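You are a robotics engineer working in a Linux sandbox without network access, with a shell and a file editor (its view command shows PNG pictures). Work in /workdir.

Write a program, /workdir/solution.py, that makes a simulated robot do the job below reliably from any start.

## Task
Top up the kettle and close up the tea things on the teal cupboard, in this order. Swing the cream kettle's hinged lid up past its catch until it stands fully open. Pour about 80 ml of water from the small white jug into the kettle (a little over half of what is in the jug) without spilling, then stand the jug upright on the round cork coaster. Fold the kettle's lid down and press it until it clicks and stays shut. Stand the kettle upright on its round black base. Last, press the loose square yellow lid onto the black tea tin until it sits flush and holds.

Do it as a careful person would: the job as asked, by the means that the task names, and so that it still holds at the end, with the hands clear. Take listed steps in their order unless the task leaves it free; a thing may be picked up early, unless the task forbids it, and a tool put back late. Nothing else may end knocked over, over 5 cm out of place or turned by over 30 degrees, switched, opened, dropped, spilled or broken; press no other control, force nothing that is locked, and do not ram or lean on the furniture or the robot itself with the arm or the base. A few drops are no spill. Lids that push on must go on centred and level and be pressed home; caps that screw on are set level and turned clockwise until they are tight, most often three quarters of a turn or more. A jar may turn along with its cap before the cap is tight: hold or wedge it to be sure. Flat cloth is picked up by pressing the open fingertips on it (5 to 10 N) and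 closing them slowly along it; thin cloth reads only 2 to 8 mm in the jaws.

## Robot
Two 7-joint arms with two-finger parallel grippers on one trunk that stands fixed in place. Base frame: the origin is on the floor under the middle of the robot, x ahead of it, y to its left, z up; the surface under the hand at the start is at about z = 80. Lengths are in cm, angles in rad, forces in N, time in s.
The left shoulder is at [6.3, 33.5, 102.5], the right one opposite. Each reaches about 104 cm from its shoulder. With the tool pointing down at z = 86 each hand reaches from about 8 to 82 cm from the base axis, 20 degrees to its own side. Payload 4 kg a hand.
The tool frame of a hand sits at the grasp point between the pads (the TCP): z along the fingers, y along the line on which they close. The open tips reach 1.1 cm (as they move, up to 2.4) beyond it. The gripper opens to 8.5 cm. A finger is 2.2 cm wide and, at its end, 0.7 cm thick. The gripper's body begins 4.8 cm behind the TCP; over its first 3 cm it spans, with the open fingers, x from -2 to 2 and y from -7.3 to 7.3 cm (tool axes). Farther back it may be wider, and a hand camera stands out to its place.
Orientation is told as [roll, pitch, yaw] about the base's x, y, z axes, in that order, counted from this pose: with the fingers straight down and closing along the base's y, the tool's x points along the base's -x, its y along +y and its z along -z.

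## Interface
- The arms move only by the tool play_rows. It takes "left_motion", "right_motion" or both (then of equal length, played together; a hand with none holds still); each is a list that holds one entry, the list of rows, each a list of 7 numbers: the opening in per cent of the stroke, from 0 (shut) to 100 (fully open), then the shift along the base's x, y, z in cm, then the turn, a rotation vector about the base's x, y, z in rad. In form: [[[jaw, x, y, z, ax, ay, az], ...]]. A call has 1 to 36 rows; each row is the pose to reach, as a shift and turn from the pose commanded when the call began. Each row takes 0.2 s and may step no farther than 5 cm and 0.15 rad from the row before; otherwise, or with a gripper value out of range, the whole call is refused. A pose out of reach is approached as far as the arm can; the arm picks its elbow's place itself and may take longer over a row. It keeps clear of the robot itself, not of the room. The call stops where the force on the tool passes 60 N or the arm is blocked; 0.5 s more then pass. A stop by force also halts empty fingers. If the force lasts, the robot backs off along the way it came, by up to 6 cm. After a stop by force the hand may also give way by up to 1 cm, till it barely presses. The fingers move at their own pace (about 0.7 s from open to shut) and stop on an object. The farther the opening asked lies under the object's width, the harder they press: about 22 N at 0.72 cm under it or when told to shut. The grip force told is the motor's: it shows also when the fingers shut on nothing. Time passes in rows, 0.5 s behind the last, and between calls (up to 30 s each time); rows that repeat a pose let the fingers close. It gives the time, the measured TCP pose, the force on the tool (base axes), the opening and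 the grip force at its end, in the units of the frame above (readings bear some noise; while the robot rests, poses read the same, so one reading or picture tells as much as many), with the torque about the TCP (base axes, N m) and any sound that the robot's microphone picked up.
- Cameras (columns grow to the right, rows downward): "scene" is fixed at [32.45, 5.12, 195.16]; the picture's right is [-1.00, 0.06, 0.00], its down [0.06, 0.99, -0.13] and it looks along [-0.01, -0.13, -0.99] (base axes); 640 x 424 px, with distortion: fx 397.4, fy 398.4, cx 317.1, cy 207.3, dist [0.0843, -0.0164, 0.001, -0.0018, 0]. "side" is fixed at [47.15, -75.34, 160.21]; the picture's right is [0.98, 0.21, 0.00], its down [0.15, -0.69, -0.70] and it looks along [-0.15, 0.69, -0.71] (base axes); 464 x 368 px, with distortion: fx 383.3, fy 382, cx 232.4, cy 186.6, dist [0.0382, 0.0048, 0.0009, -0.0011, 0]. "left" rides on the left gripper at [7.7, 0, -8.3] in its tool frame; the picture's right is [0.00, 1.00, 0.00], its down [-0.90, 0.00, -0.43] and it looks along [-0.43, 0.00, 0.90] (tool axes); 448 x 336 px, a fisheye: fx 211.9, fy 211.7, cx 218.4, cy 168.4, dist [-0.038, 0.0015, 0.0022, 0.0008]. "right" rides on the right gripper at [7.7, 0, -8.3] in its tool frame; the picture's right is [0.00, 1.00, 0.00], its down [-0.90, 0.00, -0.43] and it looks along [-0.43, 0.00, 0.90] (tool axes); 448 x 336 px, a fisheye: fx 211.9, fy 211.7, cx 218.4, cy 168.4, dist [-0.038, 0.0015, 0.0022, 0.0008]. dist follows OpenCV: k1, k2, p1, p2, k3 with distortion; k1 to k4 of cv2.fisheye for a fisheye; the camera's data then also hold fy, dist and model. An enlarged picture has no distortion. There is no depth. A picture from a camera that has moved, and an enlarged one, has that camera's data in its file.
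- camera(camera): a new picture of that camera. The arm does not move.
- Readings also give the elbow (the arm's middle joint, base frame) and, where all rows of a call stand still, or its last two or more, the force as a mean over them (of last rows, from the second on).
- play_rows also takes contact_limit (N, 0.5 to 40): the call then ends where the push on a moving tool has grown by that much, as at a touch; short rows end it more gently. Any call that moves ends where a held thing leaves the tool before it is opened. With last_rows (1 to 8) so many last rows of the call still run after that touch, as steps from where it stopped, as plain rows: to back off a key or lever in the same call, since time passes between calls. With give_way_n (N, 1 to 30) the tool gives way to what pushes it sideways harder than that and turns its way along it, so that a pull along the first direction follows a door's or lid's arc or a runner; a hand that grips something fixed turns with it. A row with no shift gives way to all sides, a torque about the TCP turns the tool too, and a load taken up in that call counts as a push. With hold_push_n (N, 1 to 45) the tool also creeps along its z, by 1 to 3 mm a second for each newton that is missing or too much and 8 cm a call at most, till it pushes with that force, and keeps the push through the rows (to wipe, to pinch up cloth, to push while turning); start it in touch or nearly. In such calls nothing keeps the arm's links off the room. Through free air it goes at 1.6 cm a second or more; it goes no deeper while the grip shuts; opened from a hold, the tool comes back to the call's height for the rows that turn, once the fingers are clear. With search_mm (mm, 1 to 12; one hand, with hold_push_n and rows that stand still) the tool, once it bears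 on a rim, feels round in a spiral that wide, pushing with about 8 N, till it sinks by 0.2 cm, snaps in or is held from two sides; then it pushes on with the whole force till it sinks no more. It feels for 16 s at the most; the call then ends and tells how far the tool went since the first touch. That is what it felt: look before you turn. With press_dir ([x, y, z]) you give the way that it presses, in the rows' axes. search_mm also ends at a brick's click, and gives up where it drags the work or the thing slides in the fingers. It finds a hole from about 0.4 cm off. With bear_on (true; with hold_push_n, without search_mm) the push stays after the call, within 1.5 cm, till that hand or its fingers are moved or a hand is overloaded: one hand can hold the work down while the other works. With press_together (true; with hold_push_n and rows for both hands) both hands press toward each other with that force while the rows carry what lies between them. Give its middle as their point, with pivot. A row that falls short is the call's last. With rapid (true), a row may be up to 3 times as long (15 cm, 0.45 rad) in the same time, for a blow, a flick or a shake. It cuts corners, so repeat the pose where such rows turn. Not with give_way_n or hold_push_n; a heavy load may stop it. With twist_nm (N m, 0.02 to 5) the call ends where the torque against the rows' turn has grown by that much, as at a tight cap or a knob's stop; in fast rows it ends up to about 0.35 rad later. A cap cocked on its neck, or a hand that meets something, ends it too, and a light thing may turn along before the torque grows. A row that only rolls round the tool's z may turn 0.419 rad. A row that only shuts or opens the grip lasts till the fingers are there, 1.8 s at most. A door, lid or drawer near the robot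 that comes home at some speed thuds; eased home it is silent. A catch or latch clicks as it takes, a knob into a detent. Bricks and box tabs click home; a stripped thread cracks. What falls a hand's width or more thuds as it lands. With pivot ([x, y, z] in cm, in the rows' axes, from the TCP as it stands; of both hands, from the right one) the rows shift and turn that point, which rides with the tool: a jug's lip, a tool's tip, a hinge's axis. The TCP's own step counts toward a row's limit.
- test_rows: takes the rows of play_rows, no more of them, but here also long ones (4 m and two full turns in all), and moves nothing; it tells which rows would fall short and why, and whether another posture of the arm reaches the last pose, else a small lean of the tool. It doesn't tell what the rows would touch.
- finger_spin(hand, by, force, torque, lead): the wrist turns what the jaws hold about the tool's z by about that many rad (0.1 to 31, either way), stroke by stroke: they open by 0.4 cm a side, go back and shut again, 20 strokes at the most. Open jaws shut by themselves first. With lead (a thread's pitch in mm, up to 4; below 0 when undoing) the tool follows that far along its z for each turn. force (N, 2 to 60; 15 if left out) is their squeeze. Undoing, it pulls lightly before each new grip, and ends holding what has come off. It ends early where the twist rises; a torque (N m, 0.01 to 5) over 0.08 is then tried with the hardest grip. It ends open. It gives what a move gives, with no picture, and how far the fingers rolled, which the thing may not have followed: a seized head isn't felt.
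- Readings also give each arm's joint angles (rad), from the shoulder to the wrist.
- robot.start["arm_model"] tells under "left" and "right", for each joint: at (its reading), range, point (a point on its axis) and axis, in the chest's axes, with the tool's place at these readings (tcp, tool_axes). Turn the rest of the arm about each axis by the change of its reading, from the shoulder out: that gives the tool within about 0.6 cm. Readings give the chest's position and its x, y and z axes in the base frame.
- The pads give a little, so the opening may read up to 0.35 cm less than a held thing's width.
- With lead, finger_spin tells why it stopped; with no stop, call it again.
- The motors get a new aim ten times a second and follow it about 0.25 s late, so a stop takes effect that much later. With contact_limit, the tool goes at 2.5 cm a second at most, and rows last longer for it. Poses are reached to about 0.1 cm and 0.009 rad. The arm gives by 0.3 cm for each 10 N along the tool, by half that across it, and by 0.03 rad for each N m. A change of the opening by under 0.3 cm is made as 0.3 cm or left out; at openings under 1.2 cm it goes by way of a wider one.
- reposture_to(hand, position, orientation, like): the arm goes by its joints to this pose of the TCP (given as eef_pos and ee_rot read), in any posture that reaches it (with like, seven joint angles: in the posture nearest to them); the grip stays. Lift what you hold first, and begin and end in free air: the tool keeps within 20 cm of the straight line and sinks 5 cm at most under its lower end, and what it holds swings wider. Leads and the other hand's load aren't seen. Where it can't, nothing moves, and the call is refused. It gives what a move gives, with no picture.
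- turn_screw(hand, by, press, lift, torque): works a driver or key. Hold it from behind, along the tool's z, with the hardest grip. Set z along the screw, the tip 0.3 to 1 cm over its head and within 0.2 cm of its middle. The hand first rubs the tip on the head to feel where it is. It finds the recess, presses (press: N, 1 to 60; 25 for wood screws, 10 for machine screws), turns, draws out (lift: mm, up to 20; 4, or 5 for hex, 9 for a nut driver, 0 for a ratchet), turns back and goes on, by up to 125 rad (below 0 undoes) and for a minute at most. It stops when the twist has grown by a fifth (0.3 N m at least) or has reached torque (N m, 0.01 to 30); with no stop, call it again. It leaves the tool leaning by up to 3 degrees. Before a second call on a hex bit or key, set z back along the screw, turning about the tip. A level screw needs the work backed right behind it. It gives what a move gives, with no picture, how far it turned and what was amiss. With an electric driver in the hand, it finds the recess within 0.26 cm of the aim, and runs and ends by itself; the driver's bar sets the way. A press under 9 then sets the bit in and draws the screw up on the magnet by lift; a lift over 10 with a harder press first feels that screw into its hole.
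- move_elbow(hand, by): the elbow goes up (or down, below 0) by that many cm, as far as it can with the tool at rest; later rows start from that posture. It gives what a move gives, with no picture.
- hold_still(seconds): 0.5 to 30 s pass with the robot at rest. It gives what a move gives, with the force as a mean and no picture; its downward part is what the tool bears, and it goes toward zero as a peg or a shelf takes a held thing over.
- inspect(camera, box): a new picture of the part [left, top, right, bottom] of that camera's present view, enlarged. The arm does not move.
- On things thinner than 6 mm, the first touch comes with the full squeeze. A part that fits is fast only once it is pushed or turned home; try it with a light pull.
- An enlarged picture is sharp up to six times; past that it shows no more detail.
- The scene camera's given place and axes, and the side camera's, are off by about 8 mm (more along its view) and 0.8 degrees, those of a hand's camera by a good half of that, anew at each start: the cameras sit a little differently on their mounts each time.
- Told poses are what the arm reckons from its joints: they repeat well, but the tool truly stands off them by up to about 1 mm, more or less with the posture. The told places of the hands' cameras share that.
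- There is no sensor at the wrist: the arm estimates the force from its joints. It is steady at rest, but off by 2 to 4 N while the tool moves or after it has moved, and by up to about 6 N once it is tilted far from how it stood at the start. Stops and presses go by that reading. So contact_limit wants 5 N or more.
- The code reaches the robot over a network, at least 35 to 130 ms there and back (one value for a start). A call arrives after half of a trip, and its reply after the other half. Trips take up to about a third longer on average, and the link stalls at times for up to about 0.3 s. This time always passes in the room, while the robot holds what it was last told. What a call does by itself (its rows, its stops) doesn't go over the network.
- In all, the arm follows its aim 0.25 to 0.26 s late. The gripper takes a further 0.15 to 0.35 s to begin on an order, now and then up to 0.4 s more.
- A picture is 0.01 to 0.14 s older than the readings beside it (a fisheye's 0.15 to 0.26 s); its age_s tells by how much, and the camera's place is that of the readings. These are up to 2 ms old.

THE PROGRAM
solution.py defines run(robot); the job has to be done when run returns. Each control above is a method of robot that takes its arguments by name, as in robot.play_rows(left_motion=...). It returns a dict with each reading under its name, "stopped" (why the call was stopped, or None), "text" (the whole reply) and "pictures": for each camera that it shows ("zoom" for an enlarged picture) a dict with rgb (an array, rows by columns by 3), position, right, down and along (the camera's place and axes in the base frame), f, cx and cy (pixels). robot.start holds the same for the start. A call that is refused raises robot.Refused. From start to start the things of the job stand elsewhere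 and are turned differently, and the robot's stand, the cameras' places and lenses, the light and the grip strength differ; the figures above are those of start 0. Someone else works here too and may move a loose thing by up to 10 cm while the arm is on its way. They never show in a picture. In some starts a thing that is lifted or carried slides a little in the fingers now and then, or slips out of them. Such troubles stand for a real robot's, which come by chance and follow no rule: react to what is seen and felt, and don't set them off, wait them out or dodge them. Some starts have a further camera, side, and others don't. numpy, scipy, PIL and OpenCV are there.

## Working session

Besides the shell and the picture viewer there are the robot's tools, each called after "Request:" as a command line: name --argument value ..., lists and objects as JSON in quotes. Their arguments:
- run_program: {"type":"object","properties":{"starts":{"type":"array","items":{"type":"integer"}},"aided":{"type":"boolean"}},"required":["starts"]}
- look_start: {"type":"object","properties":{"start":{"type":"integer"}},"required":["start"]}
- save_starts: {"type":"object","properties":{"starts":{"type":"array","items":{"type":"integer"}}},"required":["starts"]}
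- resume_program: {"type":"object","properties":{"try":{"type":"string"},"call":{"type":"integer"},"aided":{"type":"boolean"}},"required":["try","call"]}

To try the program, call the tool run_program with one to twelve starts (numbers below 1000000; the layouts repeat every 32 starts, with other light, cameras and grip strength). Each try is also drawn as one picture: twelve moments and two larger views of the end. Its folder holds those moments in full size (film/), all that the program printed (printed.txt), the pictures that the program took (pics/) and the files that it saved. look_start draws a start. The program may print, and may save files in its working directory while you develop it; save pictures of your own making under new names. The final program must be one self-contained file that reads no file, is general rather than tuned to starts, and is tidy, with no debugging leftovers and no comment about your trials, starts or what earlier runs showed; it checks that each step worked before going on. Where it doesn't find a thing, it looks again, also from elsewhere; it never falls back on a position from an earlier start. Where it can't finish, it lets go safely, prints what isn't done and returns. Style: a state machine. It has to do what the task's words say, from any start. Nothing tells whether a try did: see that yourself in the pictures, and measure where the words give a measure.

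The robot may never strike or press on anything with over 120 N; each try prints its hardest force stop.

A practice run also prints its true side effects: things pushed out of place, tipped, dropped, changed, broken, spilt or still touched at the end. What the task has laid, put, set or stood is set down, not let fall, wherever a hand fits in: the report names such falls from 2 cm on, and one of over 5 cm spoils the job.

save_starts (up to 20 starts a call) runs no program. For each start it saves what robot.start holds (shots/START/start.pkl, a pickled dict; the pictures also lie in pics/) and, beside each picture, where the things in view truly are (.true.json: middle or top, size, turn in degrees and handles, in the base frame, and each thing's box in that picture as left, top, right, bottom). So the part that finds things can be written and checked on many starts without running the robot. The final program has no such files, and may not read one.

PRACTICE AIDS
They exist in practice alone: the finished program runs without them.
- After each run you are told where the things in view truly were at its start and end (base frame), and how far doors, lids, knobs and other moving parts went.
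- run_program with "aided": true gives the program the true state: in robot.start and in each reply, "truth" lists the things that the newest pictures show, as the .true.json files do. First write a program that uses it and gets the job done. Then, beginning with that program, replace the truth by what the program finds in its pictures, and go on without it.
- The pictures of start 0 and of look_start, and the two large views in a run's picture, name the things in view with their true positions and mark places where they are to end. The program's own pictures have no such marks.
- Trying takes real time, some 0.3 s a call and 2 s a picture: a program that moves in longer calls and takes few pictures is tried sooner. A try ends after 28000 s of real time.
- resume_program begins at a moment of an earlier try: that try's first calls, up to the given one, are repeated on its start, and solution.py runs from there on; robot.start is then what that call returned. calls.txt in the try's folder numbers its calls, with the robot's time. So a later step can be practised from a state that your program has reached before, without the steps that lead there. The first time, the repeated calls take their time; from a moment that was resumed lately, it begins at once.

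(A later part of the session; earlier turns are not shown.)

```bash
cd /workdir; cat src/b_planner.py
```

```text
# ----------------------------------------------------------------------------- shapes

# What stands in the way, as upright cylinders in the thing's frame: x, y, radius, bottom, top.
KETTLE_BODY = [(0, 0, 7.9, 0, 6), (0, 0, 7.4, 6, 12), (0, 0, 6.8, 12, 17), (0, 0, 6.2, 17, 19.9),
               (-6.4, 0, 1.8, 15.5, 19.8), (7.3, 0, 1.3, 16.8, 20.3), (9.7, 0, 1.4, 16.5, 19.4),
               (12.1, 0, 1.6, 4, 19), (9.5, 0, 1.6, 3, 6), (4.5, -8.9, 1.8, 0, 3.2)]
SHUT_LID = [(0, 0, 4.0, 19.9, 21.1), (-1.35, 0, 1.3, 21, 22.8)]
OPEN_LID = [(5.3, y, 1.3, 19.9, 30.3) for y in (-4.6, -2.3, 0, 2.3, 4.6)] + [(7.0, 0, 1.3, 26.2, 28.8)]
CYLINDERS = {
    "jug": [(0, 0, 3.8, 0, 6), (0, 0, 3.2, 6, 10), (-3.0, 0, 1.0, 8.5, 10), (4.6, 0, 1.0, 2.5, 9.4),
            (6.6, 0, 1.0, 3.5, 9)],
    "tin": [(x, y, 2.6, 0, 11.4) for x in (-1.6, 1.6) for y in (-1.6, 1.6)],
    "lid": [(0, 0, 5.3, 0, 1.9)],
    "coaster": [(0, 0, 5.0, 0, 0.6)],
    "base": [(0, 0, 9.0, 0, 2.3)],
    "timer": [(0, 0, 3.6, 0, 5.5)],
    "spoon": [(0, 0, 7.0, 0, 1.5)],
    "plug": [(0, 0, 3.2, -5, 3)],
}

# What is carried, as spheres in the thing's frame: x, y, z, radius.
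SPHERES = {
    "jug": [(0, 0, 3.8, 3.8), (0, 0, 6.7, 3.2), (-3.2, 0, 9.4, 0.8), (6.0, 0, 7.6, 1.6), (6.0, 0, 4.8, 1.4)]
    + [(r * np.cos(a), r * np.sin(a), z, 0.8) for a in circle(6) for r, z in ((2.3, 9.3), (2.0, 0.8))],
    "lid": [(x, y, 0.9, 0.9) for x in (-3.2, 0, 3.2) for y in (-3.2, 0, 3.2)],
    "kettle": [(0, 0, 7.5, 7.4), (0, 0, 14.5, 6.7), (-6.6, 0, 18.4, 1.6), (11.9, 0, 17, 1.8), (12.1, 0, 12, 1.6),
               (11.5, 0, 6, 1.8), (4.6, -9.1, 2.2, 1.4)]
    + [(r * np.cos(a), r * np.sin(a), z, 1.8) for a in circle(10) for r, z in ((6.0, 1.8), (4.4, 18.5))],
}
FINGER_SPHERES = 4


def hand_spheres(gap):
    """The hand as spheres in the tool frame, the fingers first."""
    tip, knuckle = 2.4 - 1.3 * (gap / 8.5) ** 2, 6.0 + 1.3 * gap / 8.5
    paired = [(0, gap / 2 + 0.3, tip - 1.1, 1.1), (0, gap / 2 + 0.9, tip - 3.6, 1.4),
              (0, knuckle - 1.9, -5.2, 1.7), (0, knuckle - 1.9, -8.4, 1.9), (0, 1.8, -6.9, 2.1),
              (-3.9, 1.2, -9.5, 1.6), (-3.9, 1.2, -11.0, 1.6), (6.3, 3.0, -15.1, 1.9)]
    middle = [(8.0, 0, -9.8, 2.0), (5.3, 0, -11.8, 2.2), (6.3, 0, -15.1, 1.9), (0, 0, -11.8, 3.8), (0, 0, -15.2, 3.9),
              (0, 0, -19.0, 4.2), (0, 0, -23.0, 4.8), (0, 0, -27.0, 5.0), (0, 0, -31.0, 5.6)]
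    return np.array([(x, side * y, z, r) for x, y, z, r in paired for side in (-1, 1)] + middle)


class World:
    """Where the things stand, and how much room they leave."""

    ROBOT = [(6, 33, 6.5, 0, 108), (6, -33, 6.5, 0, 108), (-3, 0, 6, 0, 200)]

    def __init__(self):
        self.poses = {}
        self.wall = 62.0
        self.kettle_open = False

    def cylinders(self, name):
        if name == "kettle":
            return KETTLE_BODY + (OPEN_LID if self.kettle_open else SHUT_LID)
        return CYLINDERS[name]

    def room(self, centres, radii, exempt=None, on_table=None):
        """The free distance round each sphere. exempt maps a thing to the spheres that may touch it."""
        room = np.minimum(self.wall - centres[..., 0], centres[..., 2] - TABLE + (0 if on_table is None else 9 * on_table))
        for x, y, radius, _, top in self.ROBOT:
            side = np.hypot(centres[..., 0] - x, centres[..., 1] - y) - radius
            room = np.minimum(room, np.maximum(side, centres[..., 2] - top))
        for name, pose in self.poses.items():
            parts = np.array(self.cylinders(name))
            middles = apply(pose, parts[:, :3] * (1, 1, 0))
            extent = (np.hypot(parts[:, 0], parts[:, 1]) + parts[:, 2]).max()
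            near = centres[..., 2] - radii < pose[2, 3] + parts[:, 4].max() + 5
            near &= np.hypot(centres[..., 0] - pose[0, 3], centres[..., 1] - pose[1, 3]) - radii < extent + 5
            if exempt and name in exempt:
                near &= ~exempt[name]
            offsets = centres[near][:, None] - middles
            side = np.hypot(offsets[..., 0], offsets[..., 1]) - parts[:, 2]
            ends = np.maximum(offsets[..., 2] - parts[:, 4], parts[:, 3] - offsets[..., 2])
            distance = np.where((side > 0) & (ends > 0), np.hypot(side, ends), np.maximum(side, ends))
            room[near] = np.minimum(room[near], distance.min(axis=1))
        return room - radii

    def hidden(self, eye, points, but):
        """The share of the points that things other than one hide from an eye."""
        sights = points[:, None] + np.linspace(0.15, 0.85, 8)[:, None] * (eye - points)[:, None]
        return (self.room(sights, 0.0, {name: np.True_ for name in but}).min(axis=1) < 0).mean()


# ----------------------------------------------------------------------------- planning

class Arm:
    """One arm's kinematics, for many postures at once."""

    def __init__(self, model, chest):
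        self.rest = np.array(model["at"])
        self.limits = np.array(model["range"])
        self.points = np.array(model["point"]) + chest
        self.axes = unit(np.array(model["axis"]))
        self.tool = rigid(np.array(model["tool_axes"]).T, np.array(model["tcp"]) + chest)
        self.shoulder = self.points[1]
        self.twists = np.zeros((7, 4, 4))
        self.twists[:, :3, :3] = np.cross(np.eye(3), self.axes[:, None])
        self.twists[:, :3, 3] = np.cross(self.points, self.axes)

    def chain(self, joints):
        """The tool's pose, and a point on each joint with its axis."""
        change = (joints - self.rest)[..., None, None]
        links = np.eye(4) + np.sin(change) * self.twists + (1 - np.cos(change)) * (self.twists @ self.twists)
        for index in range(1, 7):
            links[:, index] = links[:, index - 1] @ links[:, index]
        points = np.einsum("njab,jb->nja", links[..., :3, :3], self.points) + links[..., :3, 3]
        return links[:, 6] @ self.tool, points, np.einsum("njab,jb->nja", links[..., :3, :3], self.axes)

    def follow(self, start, paths):
        """The postures along tool paths of equal length, with the least joint motion as the robot does it."""
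        joints, postures, places = np.tile(start, (len(paths), 1)), [], []
        for goal in np.swapaxes(paths, 0, 1):
            for _ in range(2):
                tool, points, axes = self.chain(joints)
                twist = 0.5 * np.cross(tool[:, :3, :3], goal[:, :3, :3], axis=1).sum(axis=2)
                error = np.concatenate([(goal[:, :3, 3] - tool[:, :3, 3]) / 100, twist], axis=1)
                jacobian = np.concatenate([np.cross(axes, tool[:, None, :3, 3] - points) / 100, axes], axis=2)
                square = np.swapaxes(jacobian, 1, 2) @ jacobian + 1e-5 * np.eye(6)
                joints = joints + np.clip((jacobian @ np.linalg.solve(square, error[..., None]))[..., 0], -0.6, 0.6)
            postures.append(joints)
            places.append(points[:, (1, 3, 5)])
        return np.stack(postures, axis=1), np.stack(places, axis=1)

    @staticmethod
    def link_centres(places):
        """Points along the upper arm and the forearm, from the places of shoulder, elbow and wrist."""
        weights = [(0.6, 0.4, 0), (0.3, 0.7, 0), (0, 1, 0), (0, 0.75, 0.25), (0, 0.5, 0.5), (0, 0.25, 0.75)]
        return np.einsum("kj,...ja->...ka", np.array(weights), places)


Load = namedtuple("Load", "name in_tool")
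Option = namedtuple("Option", "poses cost detail", defaults=(0.0, None))
Route = namedtuple("Route", "hand way poses detail joints cost")


class Planner:
    """Picks, from ways of doing a step, those that the arm can reach and follow without touching anything."""

    def __init__(self, world, arms):
        self.world, self.arms = world, arms
        self.joints = {hand: arm.rest for hand, arm in arms.items()}
        self.random = np.random.default_rng(0)
        self.effort = 1

    def search(self, routes, efforts=(1, 2, 3)):
        """The best result of a search for routes, which is repeated with more options and other detours."""
        found = None
        for self.effort in efforts:
            found = routes()
            if found:
                break
        self.effort = 1
        return found[0] if found and isinstance(found, list) else found

    def insist(self, routes, what):
        found = self.search(routes)
        if not found:
            raise NoWay(f"found no way to {what}")
        return found

    def body(self, hand):
        """Spheres that cover an arm as it stands."""
        tool, points, _ = self.arms[hand].chain(self.joints[hand][None])
        spheres = hand_spheres(8.5)
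        links = Arm.link_centres(points[0, (1, 3, 5), :])
        return np.vstack([apply(tool[0], spheres[:, :3]), links]), np.r_[spheres[:, 3], np.full(len(links), 6.0)]

    def hand_room(self, poses, gap, load=None, touch=(), ignore=(), seated=False):
        """The free distance round the hand and its load at each pose. Fingers and load may meet things in touch."""
        spheres = hand_spheres(gap)
        count = len(spheres)
        if load:
            carried = np.array(SPHERES[load.name])
            spheres = np.vstack([spheres, np.c_[apply(load.in_tool, carried[:, :3]), carried[:, 3]]])
        index = np.arange(len(spheres))
        working = (index < FINGER_SPHERES) | (index >= count)
        exempt = {name: working for name in touch}
        exempt.update({name: index >= 0 for name in list(ignore) + ([load.name] if load else [])})
        return self.world.room(apply(poses, spheres[:, :3]), spheres[:, 3], exempt, working if seated else None).min(axis=-1)

    def detour(self, hand, start, goal, style, level):
        """Poses to pass between start and goal. With level, the tool turns only about the vertical."""
        if style == 0:
            return [goal]
        draw = self.random.uniform
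        low = max(start[2, 3], goal[2, 3])
        height = draw(low, max(low + 3, 118.0 if style > 3 else 108.0))
        middle = turn(*rotation_between(start, goal) / 2) @ start
        middle[:3, 3] = *(start[:2, 3] + goal[:2, 3]) / 2, height
        if style > 2:
            middle[:2, 3] = np.minimum(middle[:2, 3] + draw((-14, -12), (4, 12)), (self.world.wall - 14, 60))
        if style % 2 == 0 and level:
            middle[:3, :3] = turn(z=draw(-np.pi, np.pi))[:3, :3] @ middle[:3, :3]
        elif style % 2 == 0:
            home = unit(self.arms[hand].shoulder[:2] - middle[:2, 3])
            middle = tool_at(middle[:3, 3], draw(-np.pi, np.pi), draw(0, 0.6) * home + draw(-0.35, 0.35, 2))
        rise, fall = ([shift(z=draw(0.5, 1.0) * (height - end[2, 3])) @ end] if end[2, 3] < height - 4 else []
                      for end in (start, goal))
        return rise + [middle] + fall + [goal]

    def routes(self, hand, options, gap, load=None, touch=(), ignore=(), joints=None, tight=0.5, keep=20, tries=10):
        """The options that can be done, cheapest first, each with the way from the present posture to its start."""
        arm = self.arms[hand]
        joints = self.joints[hand] if joints is None else joints
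        start = arm.chain(joints[None])[0][0]
        ranked = []
        for option in options:
            poses = np.array(option.poses)
            reach = np.linalg.norm(poses[:, :3, 3] - 31 * poses[:, :3, 2] - arm.shoulder, axis=1)
            if reach.min() > 26.5 and reach.max() < 72.5:
                steps = steps_along(np.concatenate([poses[:1], poses]), 2.0, 0.1)
                room = self.hand_room(steps, gap, load, touch, ignore, seated=True).min()
                if room > tight:
                    strain = max(0, reach.max() - 66) / 6 + max(0, 32 - reach.min()) / 6
                    ranked.append((option.cost + strain + max(0, 2.5 - room), option, steps))
        ranked.sort(key=lambda entry: entry[0])

        candidates = []
        for cost, option, steps in ranked[:keep * self.effort]:
            ends = self.hand_room(np.array([start, option.poses[0]]), gap, load, ignore=ignore)
            needed = min(1.8, ends.min() - 0.15)
            for style in range(tries + (tries > 1) * 3 * (self.effort - 1)):
                way = self.detour(hand, start, option.poses[0], style, level=load is not None)
                travel = steps_along([start] + way, 3.0, 0.12)
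                room = self.hand_room(travel, gap, load, ignore=ignore)
                if room.min() > needed:
                    crowding = 0.05 * np.maximum(0, 3.5 - room).sum()
                    candidates.append((cost + crowding + 0.015 * len(travel), option, way, np.concatenate([travel, steps])))
        if not candidates:
            return []

        length = max(len(path) for *_, path in candidates)
        paths = np.array([path[np.minimum(np.arange(length), len(path) - 1)] for *_, path in candidates])
        postures, places = arm.follow(joints, paths)
        slack = np.minimum(postures - arm.limits[:, 0], arm.limits[:, 1] - postures)
        first_slack = np.minimum(joints - arm.limits[:, 0], arm.limits[:, 1] - joints)
        slack = np.where(slack > first_slack - 0.02, np.maximum(slack, 0.15), slack).min(axis=(1, 2))
        jumps = np.abs(np.diff(postures, axis=1, prepend=np.tile(joints, (len(paths), 1, 1)))).max(axis=2)
        links = Arm.link_centres(places)
        link_room = self.world.room(links[:, :, 1:], 5.5, {name: np.True_ for name in ignore}).min(axis=(1, 2))
        centres, radii = self.body(OTHER[hand])
        own = np.concatenate([links, apply(paths, [(0, 0, -z) for z in (2, 10, 20, 31)])], axis=2)[:, ::2]
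        squares = (own ** 2).sum(axis=-1)[..., None] + (centres ** 2).sum(axis=-1) - 2 * own @ centres.T
        arm_room = (np.sqrt(np.maximum(squares, 0)) - radii - 8).min(axis=(1, 2, 3))

        best = {}
        for index, (cost, option, way, _) in enumerate(candidates):
            if slack[index] > 0.1 and jumps[index].max() < 0.45 and link_room[index] > 1 and arm_room[index] > 0:
                cost += (0.08 * jumps[index].sum() + 4 * max(0, 0.4 - slack[index])
                         + 5 * max(0, jumps[index].max() - 0.22) + 0.5 * max(0, abs(postures[index, -1, 2]) - 0.6))
                if id(option) not in best or cost < best[id(option)].cost:
                    best[id(option)] = Route(hand, way, option.poses, option.detail, postures[index, -1], cost)
        return sorted(best.values(), key=lambda route: route.cost)
```

```bash
cd /workdir; cat src/c_options.py src/d_controls.py src/g_choices.py
```

```text
# ----------------------------------------------------------------------------- ways of doing each step

HINGE, KNOB, KNOB_TOP, LID_SWING = (6.1, 0, 19.9), (-1.35, 0, 22.25), 22.75, np.radians(82)
KETTLE_TOE, KETTLE_HANG, KETTLE_LIFT = (-7.3, 0, 0), np.radians(33), 3.5
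JUG_LIP, POUR_END = (-3.95, 0, 10), np.radians(80)
COASTER_TOP, BASE_FLOOR, TIN_SEAT = 0.6, 1.7, 10.1
STAND_OFF = 9.0


def backed(pose, distance=STAND_OFF):
    return pose @ shift(z=-distance)


def knob_pose(swing, camera_side, leans, sideways):
    """The tool on the knob of the lid at that angle, in the kettle's frame."""
    part = swing / LID_SWING
    lean = (leans[0] + part * (leans[1] - leans[0]), sideways * (0.35 + 0.65 * part))
    return tool_at(apply(turn(y=swing, about=HINGE), KNOB), camera_side, lean, beyond=1.55 + 0.3 * abs(sideways))


def swing_options(kettle, opening):
    """Take the knob, swing the lid along its arc and draw back."""
    angles = np.linspace(0, LID_SWING, 13)[::1 if opening else -1]
    for side, first, last, sideways in product((0, np.pi), (-0.25, 0, 0.25), (-0.2, 0, 0.25, 0.5), (0, -0.25, 0.25)):
        arc = [kettle @ knob_pose(angle, side, (first, last), sideways) for angle in angles]
        yield Option([backed(arc[0], 5)] + arc + [backed(arc[-1], 5)], 2 * abs(first) + abs(last) + 6 * abs(sideways))


def press_options(point):
    """Press down on a point with the tips of the shut fingers."""
    for side, (size, toward) in product(circle(12), [(0, 0)] + list(product((0.15, 0.3), circle(6)))):
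        touch = tool_at(point, side, size * np.array([np.cos(toward), np.sin(toward)]), beyond=2.4)
        yield Option([shift(z=3) @ touch, touch], 5 * size)


def put_options(hold, stands, lift):
    """Lower a held thing onto one of the stands and draw the hand back. hold is the tool in the thing's frame."""
    for stand, cost in stands:
        yield Option([shift(z=lift) @ stand @ hold, stand @ hold, backed(stand @ hold, 6)], cost, (stand, 0))


def take_options(stands, holds, lift):
    """Reach for a thing by one of the holds and lift it."""
    for (stand, extra), (hold, cost) in product(stands, holds):
        pose = stand @ hold
        yield Option([backed(pose), pose, shift(z=lift) @ pose], cost + extra, (stand, hold))


# From above round the neck, to move the upright jug.
JUG_TOP_HOLDS = [(turn(z=side + off) @ tool_at((0, 0, 8.8), 0, (lean, 0)), 4 * abs(lean) + abs(off))
                 for side in (0, np.pi) for off in (0, -0.5, 0.5) for lean in (0, -0.2, 0.2, -0.4, 0.4)]
# From the side with one finger through the handle: the jug cannot swivel between the pads as it pours.
JUG_SIDE_HOLDS = [(tool_at((0, 0, 6.15), -side * np.pi / 2, (0, side * lean)), cost)
                  for side in (-1, 1) for lean, cost in ((1.0, 0), (1.15, 0.1), (1.3, 0.3), (0.88, 0.8))]
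KETTLE_HOLDS = [(tool_at((8.3, 0, 18.7), side, (lean, 0)), 2 * abs(lean - 0.25))
                for side in (0, np.pi) for lean in (0.25, 0.5, 0.75, 0, -0.2, -0.4)]
LID_HOLDS = [(turn(z=side) @ tool_at((0, 0, 1.45 + 1.1 * abs(lean)), 0, (lean, 0)), 3 * abs(lean))
             for side in circle(4) for lean in (0, -0.2, 0.2, -0.4, 0.4)]


def pouring_jug(mouth, tilt, height):
    """The jug at that tilt, its lip over the kettle's mouth, which is a pose with x toward the jug."""
    back = np.interp(tilt, (0, 0.45, 0.8, 1.1), (5.0, 3.5, 2.5, 2.0))
    rise = max(height, np.interp(tilt, (0, 0.45, 0.8, 1.1), (12.5, 10.0, 6.5, 4.0)))
    return mouth @ shift(back, 0, rise) @ turn(y=-tilt) @ shift(*-np.array(JUG_LIP))


def pour_options(kettle, hold, heights=(4.0, 5.5, 7.0)):
    for side, off, height in product(circle(24), (0.5, 2.0), heights):
        mouth = kettle @ shift(-off, 0, 19.7) @ turn(z=side)
        tilts = np.linspace(0, POUR_END, 9)
        poses = [pouring_jug(mouth, tilt, height) @ hold for tilt in np.r_[tilts, tilts[-2::-1]]]
        yield Option(poses, 0.6 * (height - 4.0) + 0.5 * off, (mouth, height))


def rocking(kettle, hold, hanging=None, hang=KETTLE_HANG, drag=0.0, swing=0.0):
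    """The tool while it rocks the kettle over its toe to the angle at which it hangs, dragging and swinging it.

    The handle may swivel between the pads on the way, from hold to hanging.
    """
    return [kettle @ turn(z=swing * max(0, 1.2 * part - 0.2), about=KETTLE_TOE) @ shift(drag * part)
            @ turn(y=-part * hang, about=KETTLE_TOE) @ (hold if hanging is None else blend(hold, hanging, part))
            for part in np.linspace(0, 1, 7)]


def kettle_take_options(kettle):
    on_table = kettle[2, 3] < TABLE + 0.5
    for (hold, cost), drag, swing in product(KETTLE_HOLDS, (0, 5, 10) if on_table else (0,), (0, -0.5, 0.5)):
        rock = rocking(kettle, hold, drag=drag, swing=swing)
        poses = [backed(rock[0], 6)] + rock + [shift(z=KETTLE_LIFT) @ rock[-1]]
        yield Option(poses, cost + 0.1 * abs(drag - 5) + 2 * abs(swing), (kettle, hold))


def kettle_put_options(hold, hang, stands):
    """Lower the hanging kettle onto its toe and rock it down."""
    for (stand, cost), swivel in product(stands, (0, -0.25, 0.25)):
        rock = rocking(stand, hold @ turn(y=swivel), hold, hang)[::-1]
        poses = [shift(z=TABLE + KETTLE_LIFT - stand[2, 3]) @ rock[0]] + rock + [backed(rock[-1], 4)]
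        yield Option(poses, cost + 12 * abs(swivel), (stand, swivel))


def sliding(start, goal, long_way, lead):
    """The kettle's poses as it slides from start to goal. With lead, it turns earlier or later than it moves."""
    angle = yaw_of(goal @ inverse(start))
    angle -= long_way * np.sign(angle) * 2 * np.pi
    parts = np.linspace(0, 1, 13)
    moved, turned = (np.clip(parts * (1 + abs(lead)) - max(0, sign * lead), 0, 1) for sign in (1, -1))
    return np.array([shift(*move * (goal[:3, 3] - start[:3, 3])) @ start @ turn(z=part * angle)
                     for move, part in zip(moved, turned)])


def look_options(point, distance, slants):
    """Have a point in front of the camera and clear of the fingers, seen at one of the slants from straight above."""
    for (slant, cost), toward, side in product(slants, circle(8), circle(8)):
        if slant or not toward:
            sight = tool_at(point, side, slant * np.array([np.cos(toward), np.sin(toward)]))
            for off in (0.0, 0.2):
                yield Option([sight @ shift(z=-distance) @ turn(y=off) @ shift(-7.7, 0, 8.4)], cost + off)


def overview_options(hand, outward):
    """High over the cupboard, the camera on the far side and looking down."""
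    for x, camera in product((38, 34), (0, -0.4, 0.4)):
        yield Option([tool_at((x, SIDES[hand] * outward, 116), camera, (-0.55, 0))], abs(camera) + (38 - x) / 8)


# ----------------------------------------------------------------------------- moving

# The length and the angle of one row.
BRISK, STEADY, GENTLE, CREEP = (4.5, 0.12), (2.6, 0.09), (1.2, 0.06), (0.4, 0.03)
HOME_POSTURE = [-0.52, -0.32, 0.0, 1.89, -0.29, 1.1, 0.6]


class Slipped(Trouble):
    """A held thing left the fingers."""


class Controls:
    """The robot's controls, in terms of tool poses."""

    def __init__(self, robot, planner):
        self.robot, self.planner = robot, planner
        self.readings = dict(robot.start)
        self.openings = {hand: 8.5 for hand in SIDES}
        self.heard = Counter()

    def call(self, control, **arguments):
        try:
            reply = getattr(self.robot, control)(**arguments)
        except self.robot.Refused as refusal:
            raise Trouble(f"{control} was refused: {refusal}")
        self.readings.update(reply)
        self.heard.update(re.findall(r"click|snap", " ".join(re.findall(r"heard:.*", reply["text"]))))
        for hand in SIDES:
            self.planner.joints[hand] = np.array(self.readings[f"{hand}_joint angles"])
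        return reply

    def pose(self, hand):
        rotation = Rotation.from_euler("xyz", self.readings[f"{hand}_ee_rot"]).as_matrix()
        return rigid(rotation @ FINGERS_DOWN, self.readings[f"{hand}_eef_pos"])

    def gap(self, hand):
        return self.readings[f"{hand}_finger_gap"]

    def force(self, hand):
        return np.array(self.readings[f"{hand}_wrist_force"])

    def play(self, hand, steps, **limits):
        """Play one row for each pose, and tell why the call was stopped, if it was."""
        start, steps = self.pose(hand), np.asarray(steps)
        rows = np.c_[np.full(len(steps), self.openings[hand] / 0.085), steps[:, :3, 3] - start[:3, 3],
                     rotation_between(start, steps)]
        reply = self.call("play_rows", **{f"{hand}_motion": [rows.clip(max=100).tolist()]}, **limits)
        if "left the tool" in reply["text"]:
            raise Slipped("the thing slipped out of the fingers")
        return reply["stopped"]

    def move(self, hand, poses, pace, rest=0, slack=1.5, **limits):
        """Go through the poses and rest for some rows. With limits, tell whether they ended the move."""
        steps = steps_along([self.pose(hand)] + list(poses), pace[0] / 2, pace[1] / 2)
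        while len(steps):
            start = self.pose(hand)
            fits = apart(start, steps[:2 * (33 - rest)])[1] < 2.0
            count = len(fits) if fits.all() else fits.argmin()
            rows = steps_along([start] + list(steps[:count]), *pace, eased=True)
            steps = steps[count:]
            stopped = self.play(hand, np.concatenate([rows] + [rows[-1:]] * rest)[:36], **limits)
            if stopped and limits:
                return True
            distance, angle = apart(self.pose(hand), rows[-1])
            if stopped or distance > slack or angle > slack / 15:
                raise Trouble(f"the {hand} hand did not get where it should ({stopped or 'it fell short'})")
        return False

    def travel(self, hand, options, pace=BRISK):
        """Take the empty hand to the best of the options."""
        gap = max(self.gap(hand), self.openings[hand])
        options = list(options)
        route = self.planner.insist(lambda: self.planner.routes(hand, options, gap, tries=16), f"move the {hand} hand on")
        self.move(hand, route.way, pace, rest=2)

    def park(self, hand):
        """Take the hand out of the way, to where its camera has an overview, and the arm to its home posture."""
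        options = list(overview_options(hand, 42))
        home, here = options[0].poses[0], self.pose(hand)
        if apart(here, home)[0] > 1:
            aside = [Option([rigid(turn(z=angle)[:3, :3] @ here[:3, :3], home[:3, 3])], 8) for angle in circle(6)]
            self.travel(hand, options + aside)
        if np.abs(self.planner.joints[hand] - HOME_POSTURE).max() > 0.15:
            angles = Rotation.from_matrix(home[:3, :3] @ FINGERS_DOWN).as_euler("xyz")
            self.call("reposture_to", hand=hand, position=home[:3, 3].tolist(), orientation=angles.tolist(), like=HOME_POSTURE)
        self.openings[hand] = 8.5
        self.wait(hand, 3)

    def wait(self, hand, rows, **limits):
        return self.play(hand, [self.pose(hand)] * rows, **limits)

    def grip(self, hand, opening):
        """Drive the fingers to an opening and give the one they reach."""
        self.openings[hand] = opening
        self.wait(hand, 5)
        return self.gap(hand)


# ----------------------------------------------------------------------------- looking ahead

KNOB_OPENING, HANDLE_OPENING, JUG_WIDTH = 4.6, 5.0, 7.1
JUG_LIFT, LID_LIFT = 2.0, 3.0


def cheapest_first(routes):
    return sorted(routes, key=lambda route: route.cost)


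def varied(routes, count):
    """The first of the routes that differ in their hand or hold."""
    firsts = {}
    for route in routes:
        firsts.setdefault((route.hand, id(route.detail[1])), route)
    return list(firsts.values())[:count]


class Choices:
    """Chooses hands, holds and places so that the steps that follow can be done too."""

    def __init__(self, world, planner):
        self.world, self.planner = world, planner

    @contextmanager
    def supposing(self, kettle_open=None, **poses):
        before = dict(self.world.poses), self.world.kettle_open
        self.world.poses.update(poses)
        if kettle_open is not None:
            self.world.kettle_open = kettle_open
        try:
            yield
        finally:
            self.world.poses, self.world.kettle_open = before

    def either_hand(self, options, gap, **how):
        options = list(options)
        return cheapest_first(route for hand in SIDES for route in self.planner.routes(hand, options, gap, **how))

    def swings(self, opening, **how):
        with self.supposing(kettle_open=not opening):
            options = swing_options(self.world.poses["kettle"], opening)
            return self.either_hand(options, KNOB_OPENING, touch=["kettle"], **how)

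    def pours(self, hand, hold, **how):
        options = pour_options(self.world.poses["kettle"], hold)
        return self.planner.routes(hand, options, JUG_WIDTH, Load("jug", inverse(hold)), **how)

    def takes(self, name, **how):
        pose = self.world.poses[name]
        if name == "kettle":
            return self.either_hand(kettle_take_options(pose), HANDLE_OPENING, touch=[name], **how)
        holds, lift = (JUG_TOP_HOLDS, JUG_LIFT) if name == "jug" else (LID_HOLDS, LID_LIFT)
        return self.either_hand(take_options([(pose, 0)], holds, lift), 8.5, touch=[name], **how)

    def puts(self, name, hand, hold, stands, onto=(), hang=KETTLE_HANG, **how):
        if name == "kettle":
            options, gap = kettle_put_options(hold, hang, stands), HANDLE_OPENING
        else:
            options, gap = put_options(hold, stands, JUG_LIFT if name == "jug" else LID_LIFT), 8.5
        return self.planner.routes(hand, options, gap, Load(name, inverse(hold)), touch=onto, **how)

    def transfers(self, name, stands, onto=(), **how):
        """Pairs of routes that take a thing and put it on one of the stands, the cheapest first."""
        pairs = [(take, put) for take in varied(self.takes(name, keep=40, **how), 5 * self.planner.effort)
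                 for put in self.puts(name, take.hand, take.detail[1], stands, onto, joints=take.joints, **how)]
        return sorted(pairs, key=lambda pair: pair[0].cost + pair[1].cost)

    def stands_on(self, name):
        """The ways in which its partner may stand on a thing. The kettle's handle and switch keep off the mains cord."""
        height, count = {"coaster": (COASTER_TOP, 24), "base": (BASE_FLOOR, 24), "tin": (TIN_SEAT, 4)}[name]
        pose = self.world.poses[name]
        stands = [standing(*pose[:2, 3], yaw_of(pose) + angle, TABLE + height) for angle in circle(count)]
        if name != "base":
            return [(stand, 0.0) for stand in stands]
        cords = [np.arctan2(*apply(inverse(stand), self.world.poses["plug"][:3, 3])[1::-1]) for stand in stands]
        return list(zip(stands, np.interp(np.degrees(cords), (-180, -110, -60, 30, 70, 110, 180), (2, 2, 6, 6, 0, 0, 2))))

    def own_room(self, name, poses):
        """The free distance round a thing at each of the poses on the table."""
        spheres = np.array(SPHERES[name])
        return self.world.room(apply(poses, spheres[:, :3]), spheres[:, 3], {name: np.True_}, np.True_).min(axis=1)

    def free_stands(self, name, spacing, count):
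        """Places on the bare top where a thing could stand, costed by their distance from where it is."""
        here = self.world.poses[name]
        front = self.world.wall - CUPBOARD_DEPTH + (10 if name == "kettle" else 6)
        spots = [here[:2, 3]] + list(product(np.arange(front, self.world.wall - 6, spacing), np.arange(-30, 31, spacing)))
        stands = np.array([standing(x, y, yaw) for (x, y), yaw in product(spots, circle(count))])
        room = self.own_room(name, stands)
        return [(stand, apart(here, stand)[0] / 8 + max(0, 3 - free)) for stand, free in zip(stands, room) if free > 1.5]

    def pouring_take(self, **how):
        """A way to take the jug from the side, where it stands, from which it can be poured."""
        options = take_options([(self.world.poses["jug"], 0)], JUG_SIDE_HOLDS, JUG_LIFT)
        found = []
        with self.supposing(kettle_open=True):
            for take in self.either_hand(options, 8.5, touch=["jug"], **how):
                hold = take.detail[1]
                pours = self.pours(take.hand, hold, joints=take.joints, **how)
                if len(pours) > 1:
                    direct = self.puts("jug", take.hand, hold, self.stands_on("coaster"), ["coaster"], joints=pours[0].joints)
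                    found.append(take._replace(cost=take.cost + pours[0].cost + (direct[0].cost if direct else 4)))
        return min(found, key=lambda take: take.cost, default=None)

    def pouring_holds(self, **how):
        """The hands and holds with which the kettle could be filled with ease, the best first."""
        found = []
        with self.supposing(kettle_open=True):
            for hold, cost in JUG_SIDE_HOLDS:
                options = [option for option in pour_options(self.world.poses["kettle"], hold, heights=(4.0, 5.5))
                           if self.planner.hand_room(np.array(option.poses[:9]), JUG_WIDTH, Load("jug", inverse(hold))).min() > how["tight"]]
                for hand in SIDES:
                    routes = self.planner.routes(hand, options, JUG_WIDTH, ignore=["jug"], keep=8, tries=6, **how)
                    if routes and routes[0].cost < 5:
                        found.append((routes[0].cost + cost, hand, hold))
        return sorted(found, key=lambda entry: entry[0])

    def jug_move(self, **how):
        """Routes that move the jug to where it can be taken for pouring."""
        stands = self.free_stands("jug", 7.0, 12)
        tried, found = [], []
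        for _, hand, hold in self.pouring_holds(**how):
            with self.supposing(kettle_open=True):
                options = take_options(stands, [(hold, 0)], JUG_LIFT)
                takes = self.planner.routes(hand, options, 8.5, ignore=["jug"], keep=60, tries=5, **how)
            for stand in [take.detail[0] for take in takes if id(take.detail[0]) not in tried][:3]:
                tried.append(id(stand))
                with self.supposing(jug=stand):
                    take = self.pouring_take(**how)
                pairs = take and self.transfers("jug", [(stand, 0)], tight=0.4)
                if pairs:
                    found.append((take.cost + pairs[0][0].cost + pairs[0][1].cost, pairs[0]))
            if len(found) >= 3:
                break
        return min(found, key=lambda entry: entry[0], default=(0, None))[1]

    def slides(self, stands):
        """For each of the stands in turn that can be reached, a route that slides the kettle there by its handle."""
        here = self.world.poses["kettle"]
        grips = self.either_hand(take_options([(here, 0)], KETTLE_HOLDS, 0.1), HANDLE_OPENING, touch=["kettle"], tight=0.3)
        needed = min(1.2, self.own_room("kettle", here[None])[0] - 0.2)
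        for stand in stands if grips else []:
            paths = [(sliding(here, stand, long_way, lead), 2 * long_way + 0.3 * abs(lead))
                     for long_way, lead in product((0, 1), (0, -1, 1))]
            paths = [(path, cost) for path, cost in paths if self.own_room("kettle", path).min() > needed]
            found = []
            for grip in varied(grips, 6):
                hold = grip.detail[1]
                options = [Option(list(shift(z=0.1) @ path @ hold), cost) for path, cost in paths]
                for slide in self.planner.routes(grip.hand, options, HANDLE_OPENING, Load("kettle", inverse(hold)),
                                                 joints=grip.joints, tight=min(0.3, needed), tries=1):
                    found.append(grip._replace(poses=grip.poses[:2] + slide.poses, detail=stand, cost=grip.cost + slide.cost))
            if found:
                yield cheapest_first(found)[0]

    def kettle_slide(self, serves):
        """A route that slides the kettle to where it serves. Near places with the handle to the right come first."""
        ranked = sorted(self.free_stands("kettle", 6.0, 8), key=lambda entry: (
            entry[1] + 1.5 * entry[0][1, 0] + max(0, entry[0][0, 3] - 50) / 4 + self.planner.random.uniform(0, self.planner.effort)))
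        for route in islice(self.slides(stand for stand, _ in ranked), 8):
            with self.supposing(kettle=route.detail):
                if serves():
                    return route
```

```bash
cd /workdir; cat src/h_job.py
```

```text
# ----------------------------------------------------------------------------- the job

POUR_ML = 80.0
KNOB_WIDTHS, HANDLE_WIDTHS, NECK_WIDTHS, BELLY_WIDTHS, LID_WIDTHS = (1.9, 2.8), (1.9, 2.8), (5.6, 6.7), (6.4, 7.6), (7.8, 8.35)


class Job:
    """The states of the job. Each does its step, checks it and gives the name of the state that follows."""

    def __init__(self, robot):
        chest = np.array(robot.start["chest position"])
        self.world = World()
        self.planner = Planner(self.world, {hand: Arm(robot.start["arm_model"][hand], chest) for hand in SIDES})
        self.controls = Controls(robot, self.planner)
        self.choices = Choices(self.world, self.planner)
        self.eyes = Eyes(self.world, self.planner, self.controls)
        self.hand = self.held = self.hold = self.first_hold = self.taken_from = None
        self.after_survey, self.visits = "arrange", Counter()
        self.first_fill, self.poured = None, 0.0

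    # ------------------------------------------------------------------------- shared moves

    def park(self):
        if self.hand:
            self.controls.park(self.hand)
        self.hand = None

    def study(self, name, slants=FROM_ABOVE):
        """Measure a thing closely, with the hand that is at work if it can get a view."""
        if self.hand:
            try:
                self.eyes.study(name, self.hand, slants)
                return
            except NoWay:
                self.park()
        self.hand = self.eyes.study(name, None, slants)

    def offset(self, name, support):
        """From the middle of a thing to that of its support, on the level."""
        return (self.world.poses[support][:3, 3] - self.world.poses[name][:3, 3]) * (1, 1, 0)

    def correction(self, name):
        """Look at a thing from where the hand is and give the change that fits a plan to where it is seen."""
        expected = self.world.poses[name]
        seen = self.eyes.confirm(name, self.hand)
        distance, angle = apart(expected, seen)
        if distance > 1.5 or angle > 0.2:
            raise Trouble(f"the {name} is no longer where it was")
        return seen @ inverse(expected)

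    def seize(self, name, route, opening, widths):
        """Reach for a thing along a route and shut the fingers on the expected width. Gives the rest of the route."""
        self.hand = route.hand
        self.controls.openings[self.hand] = opening
        self.controls.move(self.hand, route.way, BRISK, rest=1)
        poses = self.correction(name) @ np.array(route.poses)
        self.controls.move(self.hand, poses[:1], GENTLE)
        if self.controls.move(self.hand, poses[1:2], GENTLE, rest=1, contact_limit=9):
            raise Trouble(f"the hand met something on its way to the {name}")
        if not widths[0] < self.controls.grip(self.hand, 0) < widths[1]:
            raise Trouble(f"the fingers did not close on the {name} as they should")
        return poses[2:]

    def let_go(self, opening, distance):
        self.controls.grip(self.hand, opening)
        self.held = None
        self.controls.move(self.hand, [backed(self.controls.pose(self.hand), distance)], GENTLE, slack=4)

    def take(self, name, route, widths):
        """Pick a thing up and find out how it lies in the hand."""
        poses = self.seize(name, route, HANDLE_OPENING if name == "kettle" else 8.5, widths)
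        self.held, self.taken_from = name, self.world.poses[name]
        self.hold = self.first_hold = route.detail[1]
        self.controls.move(self.hand, poses, GENTLE, rest=3)
        self.check_hold()

    def check_hold(self):
        """See how the held thing lies in the fingers now."""
        self.hold = self.eyes.hold_on(self.held, self.hand, self.hold)
        if apart(self.hold, self.first_hold)[0] > 1.2:
            raise Trouble(f"the {self.held} has slid in the fingers")

    def hang(self):
        return tilt_of(self.controls.pose(self.hand) @ inverse(self.hold))

    def carry(self, stands, onto=(), tight=0.2):
        """Carry the held thing to just above one of the stands. Gives that stand and the swivel for setting it down."""
        route = self.planner.insist(lambda: self.choices.puts(self.held, self.hand, self.hold, stands, onto, self.hang(), tight=tight),
                                    f"set the {self.held} down")
        self.controls.move(self.hand, route.way, STEADY, rest=3)
        return route.detail

    def lower(self, stand, swivel=0.0):
        """Set the held thing down on the stand under it and let go."""
        name, hand = self.held, self.hand
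        if name == "kettle":
            rock = rocking(stand, self.hold @ turn(y=swivel), self.hold, self.hang())[::-1]
            self.controls.move(hand, [shift(z=0.8) @ rock[0]], GENTLE)
            self.controls.move(hand, rock[:-1], CREEP, rest=2)
            self.controls.move(hand, [shift(z=-0.2) @ rock[-1]], (0.12, 0.01), contact_limit=9)
        else:
            self.controls.move(hand, [shift(z=-0.15) @ stand @ self.hold], CREEP, rest=1, contact_limit=9)
        self.world.poses[name] = stand
        self.let_go(HANDLE_OPENING if name == "kettle" else 8.5, 6 if name != "jug" else STAND_OFF)

    def put(self, stands, onto=()):
        stand, swivel = self.carry(stands, onto)
        self.check_hold()
        self.lower(stand, swivel)

    def slide(self, route):
        """Slide the kettle by its handle."""
        self.controls.move(route.hand, self.seize("kettle", route, HANDLE_OPENING, HANDLE_WIDTHS), GENTLE, rest=2)
        self.world.poses["kettle"] = route.detail
        self.let_go(HANDLE_OPENING, 6)

    def swing(self, opening):
        """Swing the kettle's lid by its knob, and keep hold of it."""
        route = self.planner.insist(lambda: self.choices.swings(opening, tight=0.3), "swing the kettle's lid")
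        poses = self.seize("kettle", route, KNOB_OPENING, KNOB_WIDTHS)
        self.world.kettle_open = True
        self.controls.move(self.hand, poses[:-1], GENTLE, rest=2)

    def press(self, point, force, names):
        """Press down on a point with the shut fingers."""
        route = self.planner.insist(lambda: self.choices.either_hand(press_options(point), 0, touch=names, tight=0.2), "press")
        self.hand = route.hand
        self.controls.openings[self.hand] = 0
        self.controls.move(self.hand, route.way, BRISK)
        self.controls.move(self.hand, [shift(z=0.3) @ route.poses[1]], GENTLE, contact_limit=9)
        self.controls.wait(self.hand, 15, hold_push_n=force, press_dir=[0, 0, -1])
        self.controls.move(self.hand, [shift(z=2) @ route.poses[0]], GENTLE, slack=4)

    def recover(self):
        """Set down what is held, let go and draw back."""
        if self.held and self.controls.gap(self.hand) > 1.0:
            if np.linalg.norm((self.controls.pose(self.hand) @ inverse(self.hold) - self.taken_from)[:2, 3]) > 1.5:
                self.carry([(self.taken_from, 0)] + self.choices.free_stands(self.held, 7.0, 8), tight=-1)
            self.lower(self.taken_from)
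        elif self.hand:
            self.let_go(min(8.5, self.controls.gap(self.hand) + 2.5), 7)
        self.park()

    # ------------------------------------------------------------------------- states

    def survey(self):
        self.eyes.survey()
        return self.after_survey

    def arrange(self):
        """Turn or shift the kettle and the jug, if need be, to where the arms can work with them."""
        self.study("jug")
        self.study("kettle")
        self.park()
        choices, efforts = self.choices, (1, 2, 3)[:2 * self.visits["arrange"] - 1]

        def swings():
            return choices.swings(True, tight=0.5) and choices.swings(False, tight=0.5)

        if swings():
            if self.planner.search(lambda: choices.pouring_take(tight=0.9 - 0.1 * len(efforts)), efforts):
                return "take_jug" if self.world.kettle_open else "open_lid"
            pair = self.planner.search(lambda: choices.jug_move(tight=0.9), efforts)
            if pair:
                self.take("jug", pair[0], NECK_WIDTHS)
                self.put([(pair[1].detail[0], 0)])
                return "arrange"
        self.slide(self.planner.insist(lambda: choices.kettle_slide(lambda: swings() and (
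            choices.pouring_take(tight=1.0) or choices.jug_move(tight=1.0))), "bring the kettle within reach"))
        return "arrange"

    def open_lid(self):
        self.swing(True)
        self.let_go(KNOB_OPENING, 5)
        self.study("kettle")
        if not self.world.kettle_open:
            raise Trouble("the kettle's lid does not stand open")
        self.controls.heard.clear()
        self.study("coaster")
        self.park()
        return "take_jug"

    def take_jug(self):
        self.take("jug", self.planner.insist(lambda: self.choices.pouring_take(tight=0.4), "take the jug"), BELLY_WIDTHS)
        return "pour"

    def pour(self):
        hand = self.hand
        route = self.planner.insist(lambda: self.choices.pours(hand, self.hold, tight=0.3, tries=16), "bring the jug over the kettle")
        self.controls.move(hand, route.way, STEADY, rest=3)
        mouth, height = self.correction("kettle") @ route.detail[0], route.detail[1]
        self.check_hold()
        self.first_fill = 150.0
        tilt = tilt_that_keeps(self.first_fill - POUR_ML)
        onset = tilt_that_keeps(self.first_fill) - 0.1

        def swing(first, last, pace, rest):
            poses = [pouring_jug(mouth, angle, height) @ self.hold for angle in np.linspace(first, last, 12)]
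            self.controls.move(hand, poses, pace, rest)

        swing(0, onset, GENTLE, 0)
        swing(onset, tilt, (0.5, 0.015), 10)
        swing(tilt, 0, GENTLE, 8)
        self.poured = 80
        self.check_hold()
        return "set_jug"

    def set_jug(self):
        try:
            self.put(self.choices.stands_on("coaster"), ["coaster"])
        except NoWay:
            self.put([(self.taken_from, 0)] + self.choices.free_stands("jug", 7.0, 12))
        return "centre_jug"

    def centre_jug(self):
        self.study("jug", ASLANT)
        if np.linalg.norm(self.offset("jug", "coaster")) > 4:
            self.study("coaster")
        else:
            self.eyes.confirm("coaster", self.hand)
        self.park()
        if np.linalg.norm(self.offset("jug", "coaster")) < 1.3:
            return "close_lid"
        stands = self.choices.stands_on("coaster")
        take, _ = self.planner.insist(lambda: self.choices.transfers("jug", stands, ["coaster"], tight=0.3), "move the jug to the coaster")
        self.take("jug", take, NECK_WIDTHS)
        return "set_jug"

    def close_lid(self):
        if self.world.kettle_open:
            self.swing(False)
            self.controls.wait(self.hand, 10, hold_push_n=15, press_dir=[0, 0, -1])
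            self.let_go(KNOB_OPENING, 5)
        elif not self.controls.heard["click"]:
            self.press(apply(self.world.poses["kettle"], (KNOB[0], 0, KNOB_TOP)), 25, ["kettle"])
        self.study("kettle")
        if self.world.kettle_open or not self.controls.heard["click"]:
            raise Trouble("the kettle's lid has not clicked shut")
        return "move_kettle"

    def move_kettle(self):
        on_table = self.world.poses["kettle"][2, 3] < TABLE + 0.5
        if on_table:
            self.study("base")
        self.park()
        stands = self.choices.stands_on("base")

        def transfers():
            return self.choices.transfers("kettle", stands, ["base"], tight=0.3)

        def easy():
            return any(take.cost + put.cost < 6 + 3 * self.planner.effort for take, put in transfers())

        pair = self.planner.search(transfers)
        if not pair or on_table and pair[0].cost + pair[1].cost > 5 + 5 * self.visits["move_kettle"]:
            self.slide(self.planner.insist(lambda: self.choices.kettle_slide(easy), "bring the kettle within reach"))
            self.study("kettle")
            return "move_kettle"
        self.take("kettle", pair[0], HANDLE_WIDTHS)
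        self.put(stands, ["base"])
        return "centre_kettle"

    def centre_kettle(self):
        self.study("kettle", ASLANT)
        self.eyes.confirm("base", self.hand)
        self.park()
        offset = self.offset("kettle", "base")
        print("   seat", pp(self.world.poses["kettle"]), pp(self.world.poses["base"]))
        if np.linalg.norm(offset) < 0.55 + 0.25 * (self.visits["centre_kettle"] - 1):
            return "set_lid"
        if np.linalg.norm(offset) > 3:
            return "move_kettle"
        with self.choices.supposing(base=shift(z=-9) @ self.world.poses["base"]):
            route = self.planner.insist(lambda: next(self.choices.slides([shift(*offset) @ self.world.poses["kettle"]]), None), "centre the kettle")
        self.slide(route)
        return "centre_kettle"

    def set_lid(self):
        self.study("tin")
        self.study("lid")
        self.park()
        stands = self.choices.stands_on("tin")
        take, _ = self.planner.insist(lambda: self.choices.transfers("lid", stands, ["tin"], tight=0.2), "carry the yellow lid")
        self.controls.heard.clear()
        self.take("lid", take, LID_WIDTHS)
        stand, _ = self.carry(stands, ["tin"])
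        stand = self.correction("tin") @ stand
        self.check_hold()
        self.controls.move(self.hand, [shift(z=1.9) @ stand @ self.hold], GENTLE, rest=1)
        self.lower(stand)
        self.eyes.confirm("lid", self.hand)
        print("   lid", pp(self.world.poses["lid"]), pp(self.world.poses["tin"]))
        self.park()
        return "press_lid"

    def press_lid(self):
        self.press(apply(self.world.poses["lid"], (0, 0, 1.8)), 35, ["lid", "tin"])
        self.study("lid", ASLANT)
        self.park()
        if not self.controls.heard["snap"]:
            raise Trouble("the yellow lid has not snapped home")
        return "done"


# Where to go on after a trouble, if not in the same state.
RETRY = {"open_lid": "arrange", "take_jug": "arrange", "pour": "arrange", "set_jug": "centre_jug", "press_lid": "set_lid"}
MOST_VISITS = 7


def run(robot):
    job, state = Job(robot), "survey"
    while state != "done":
        job.visits[state] += 1
        if job.visits[state] > (3 if state == "survey" else 1) * MOST_VISITS:
            job.park()
            print(f"Not done: {state}")
            return
        try:
            state = getattr(job, state)()
        except Trouble as trouble:
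            print(f"{state}: {trouble}")
            if state != "survey":
                job.after_survey = RETRY.get(state, state)
            try:
                job.recover()
            except Trouble as trouble:
                print(f"Not done: {state}, as {trouble}")
                return
            state = "survey"
```

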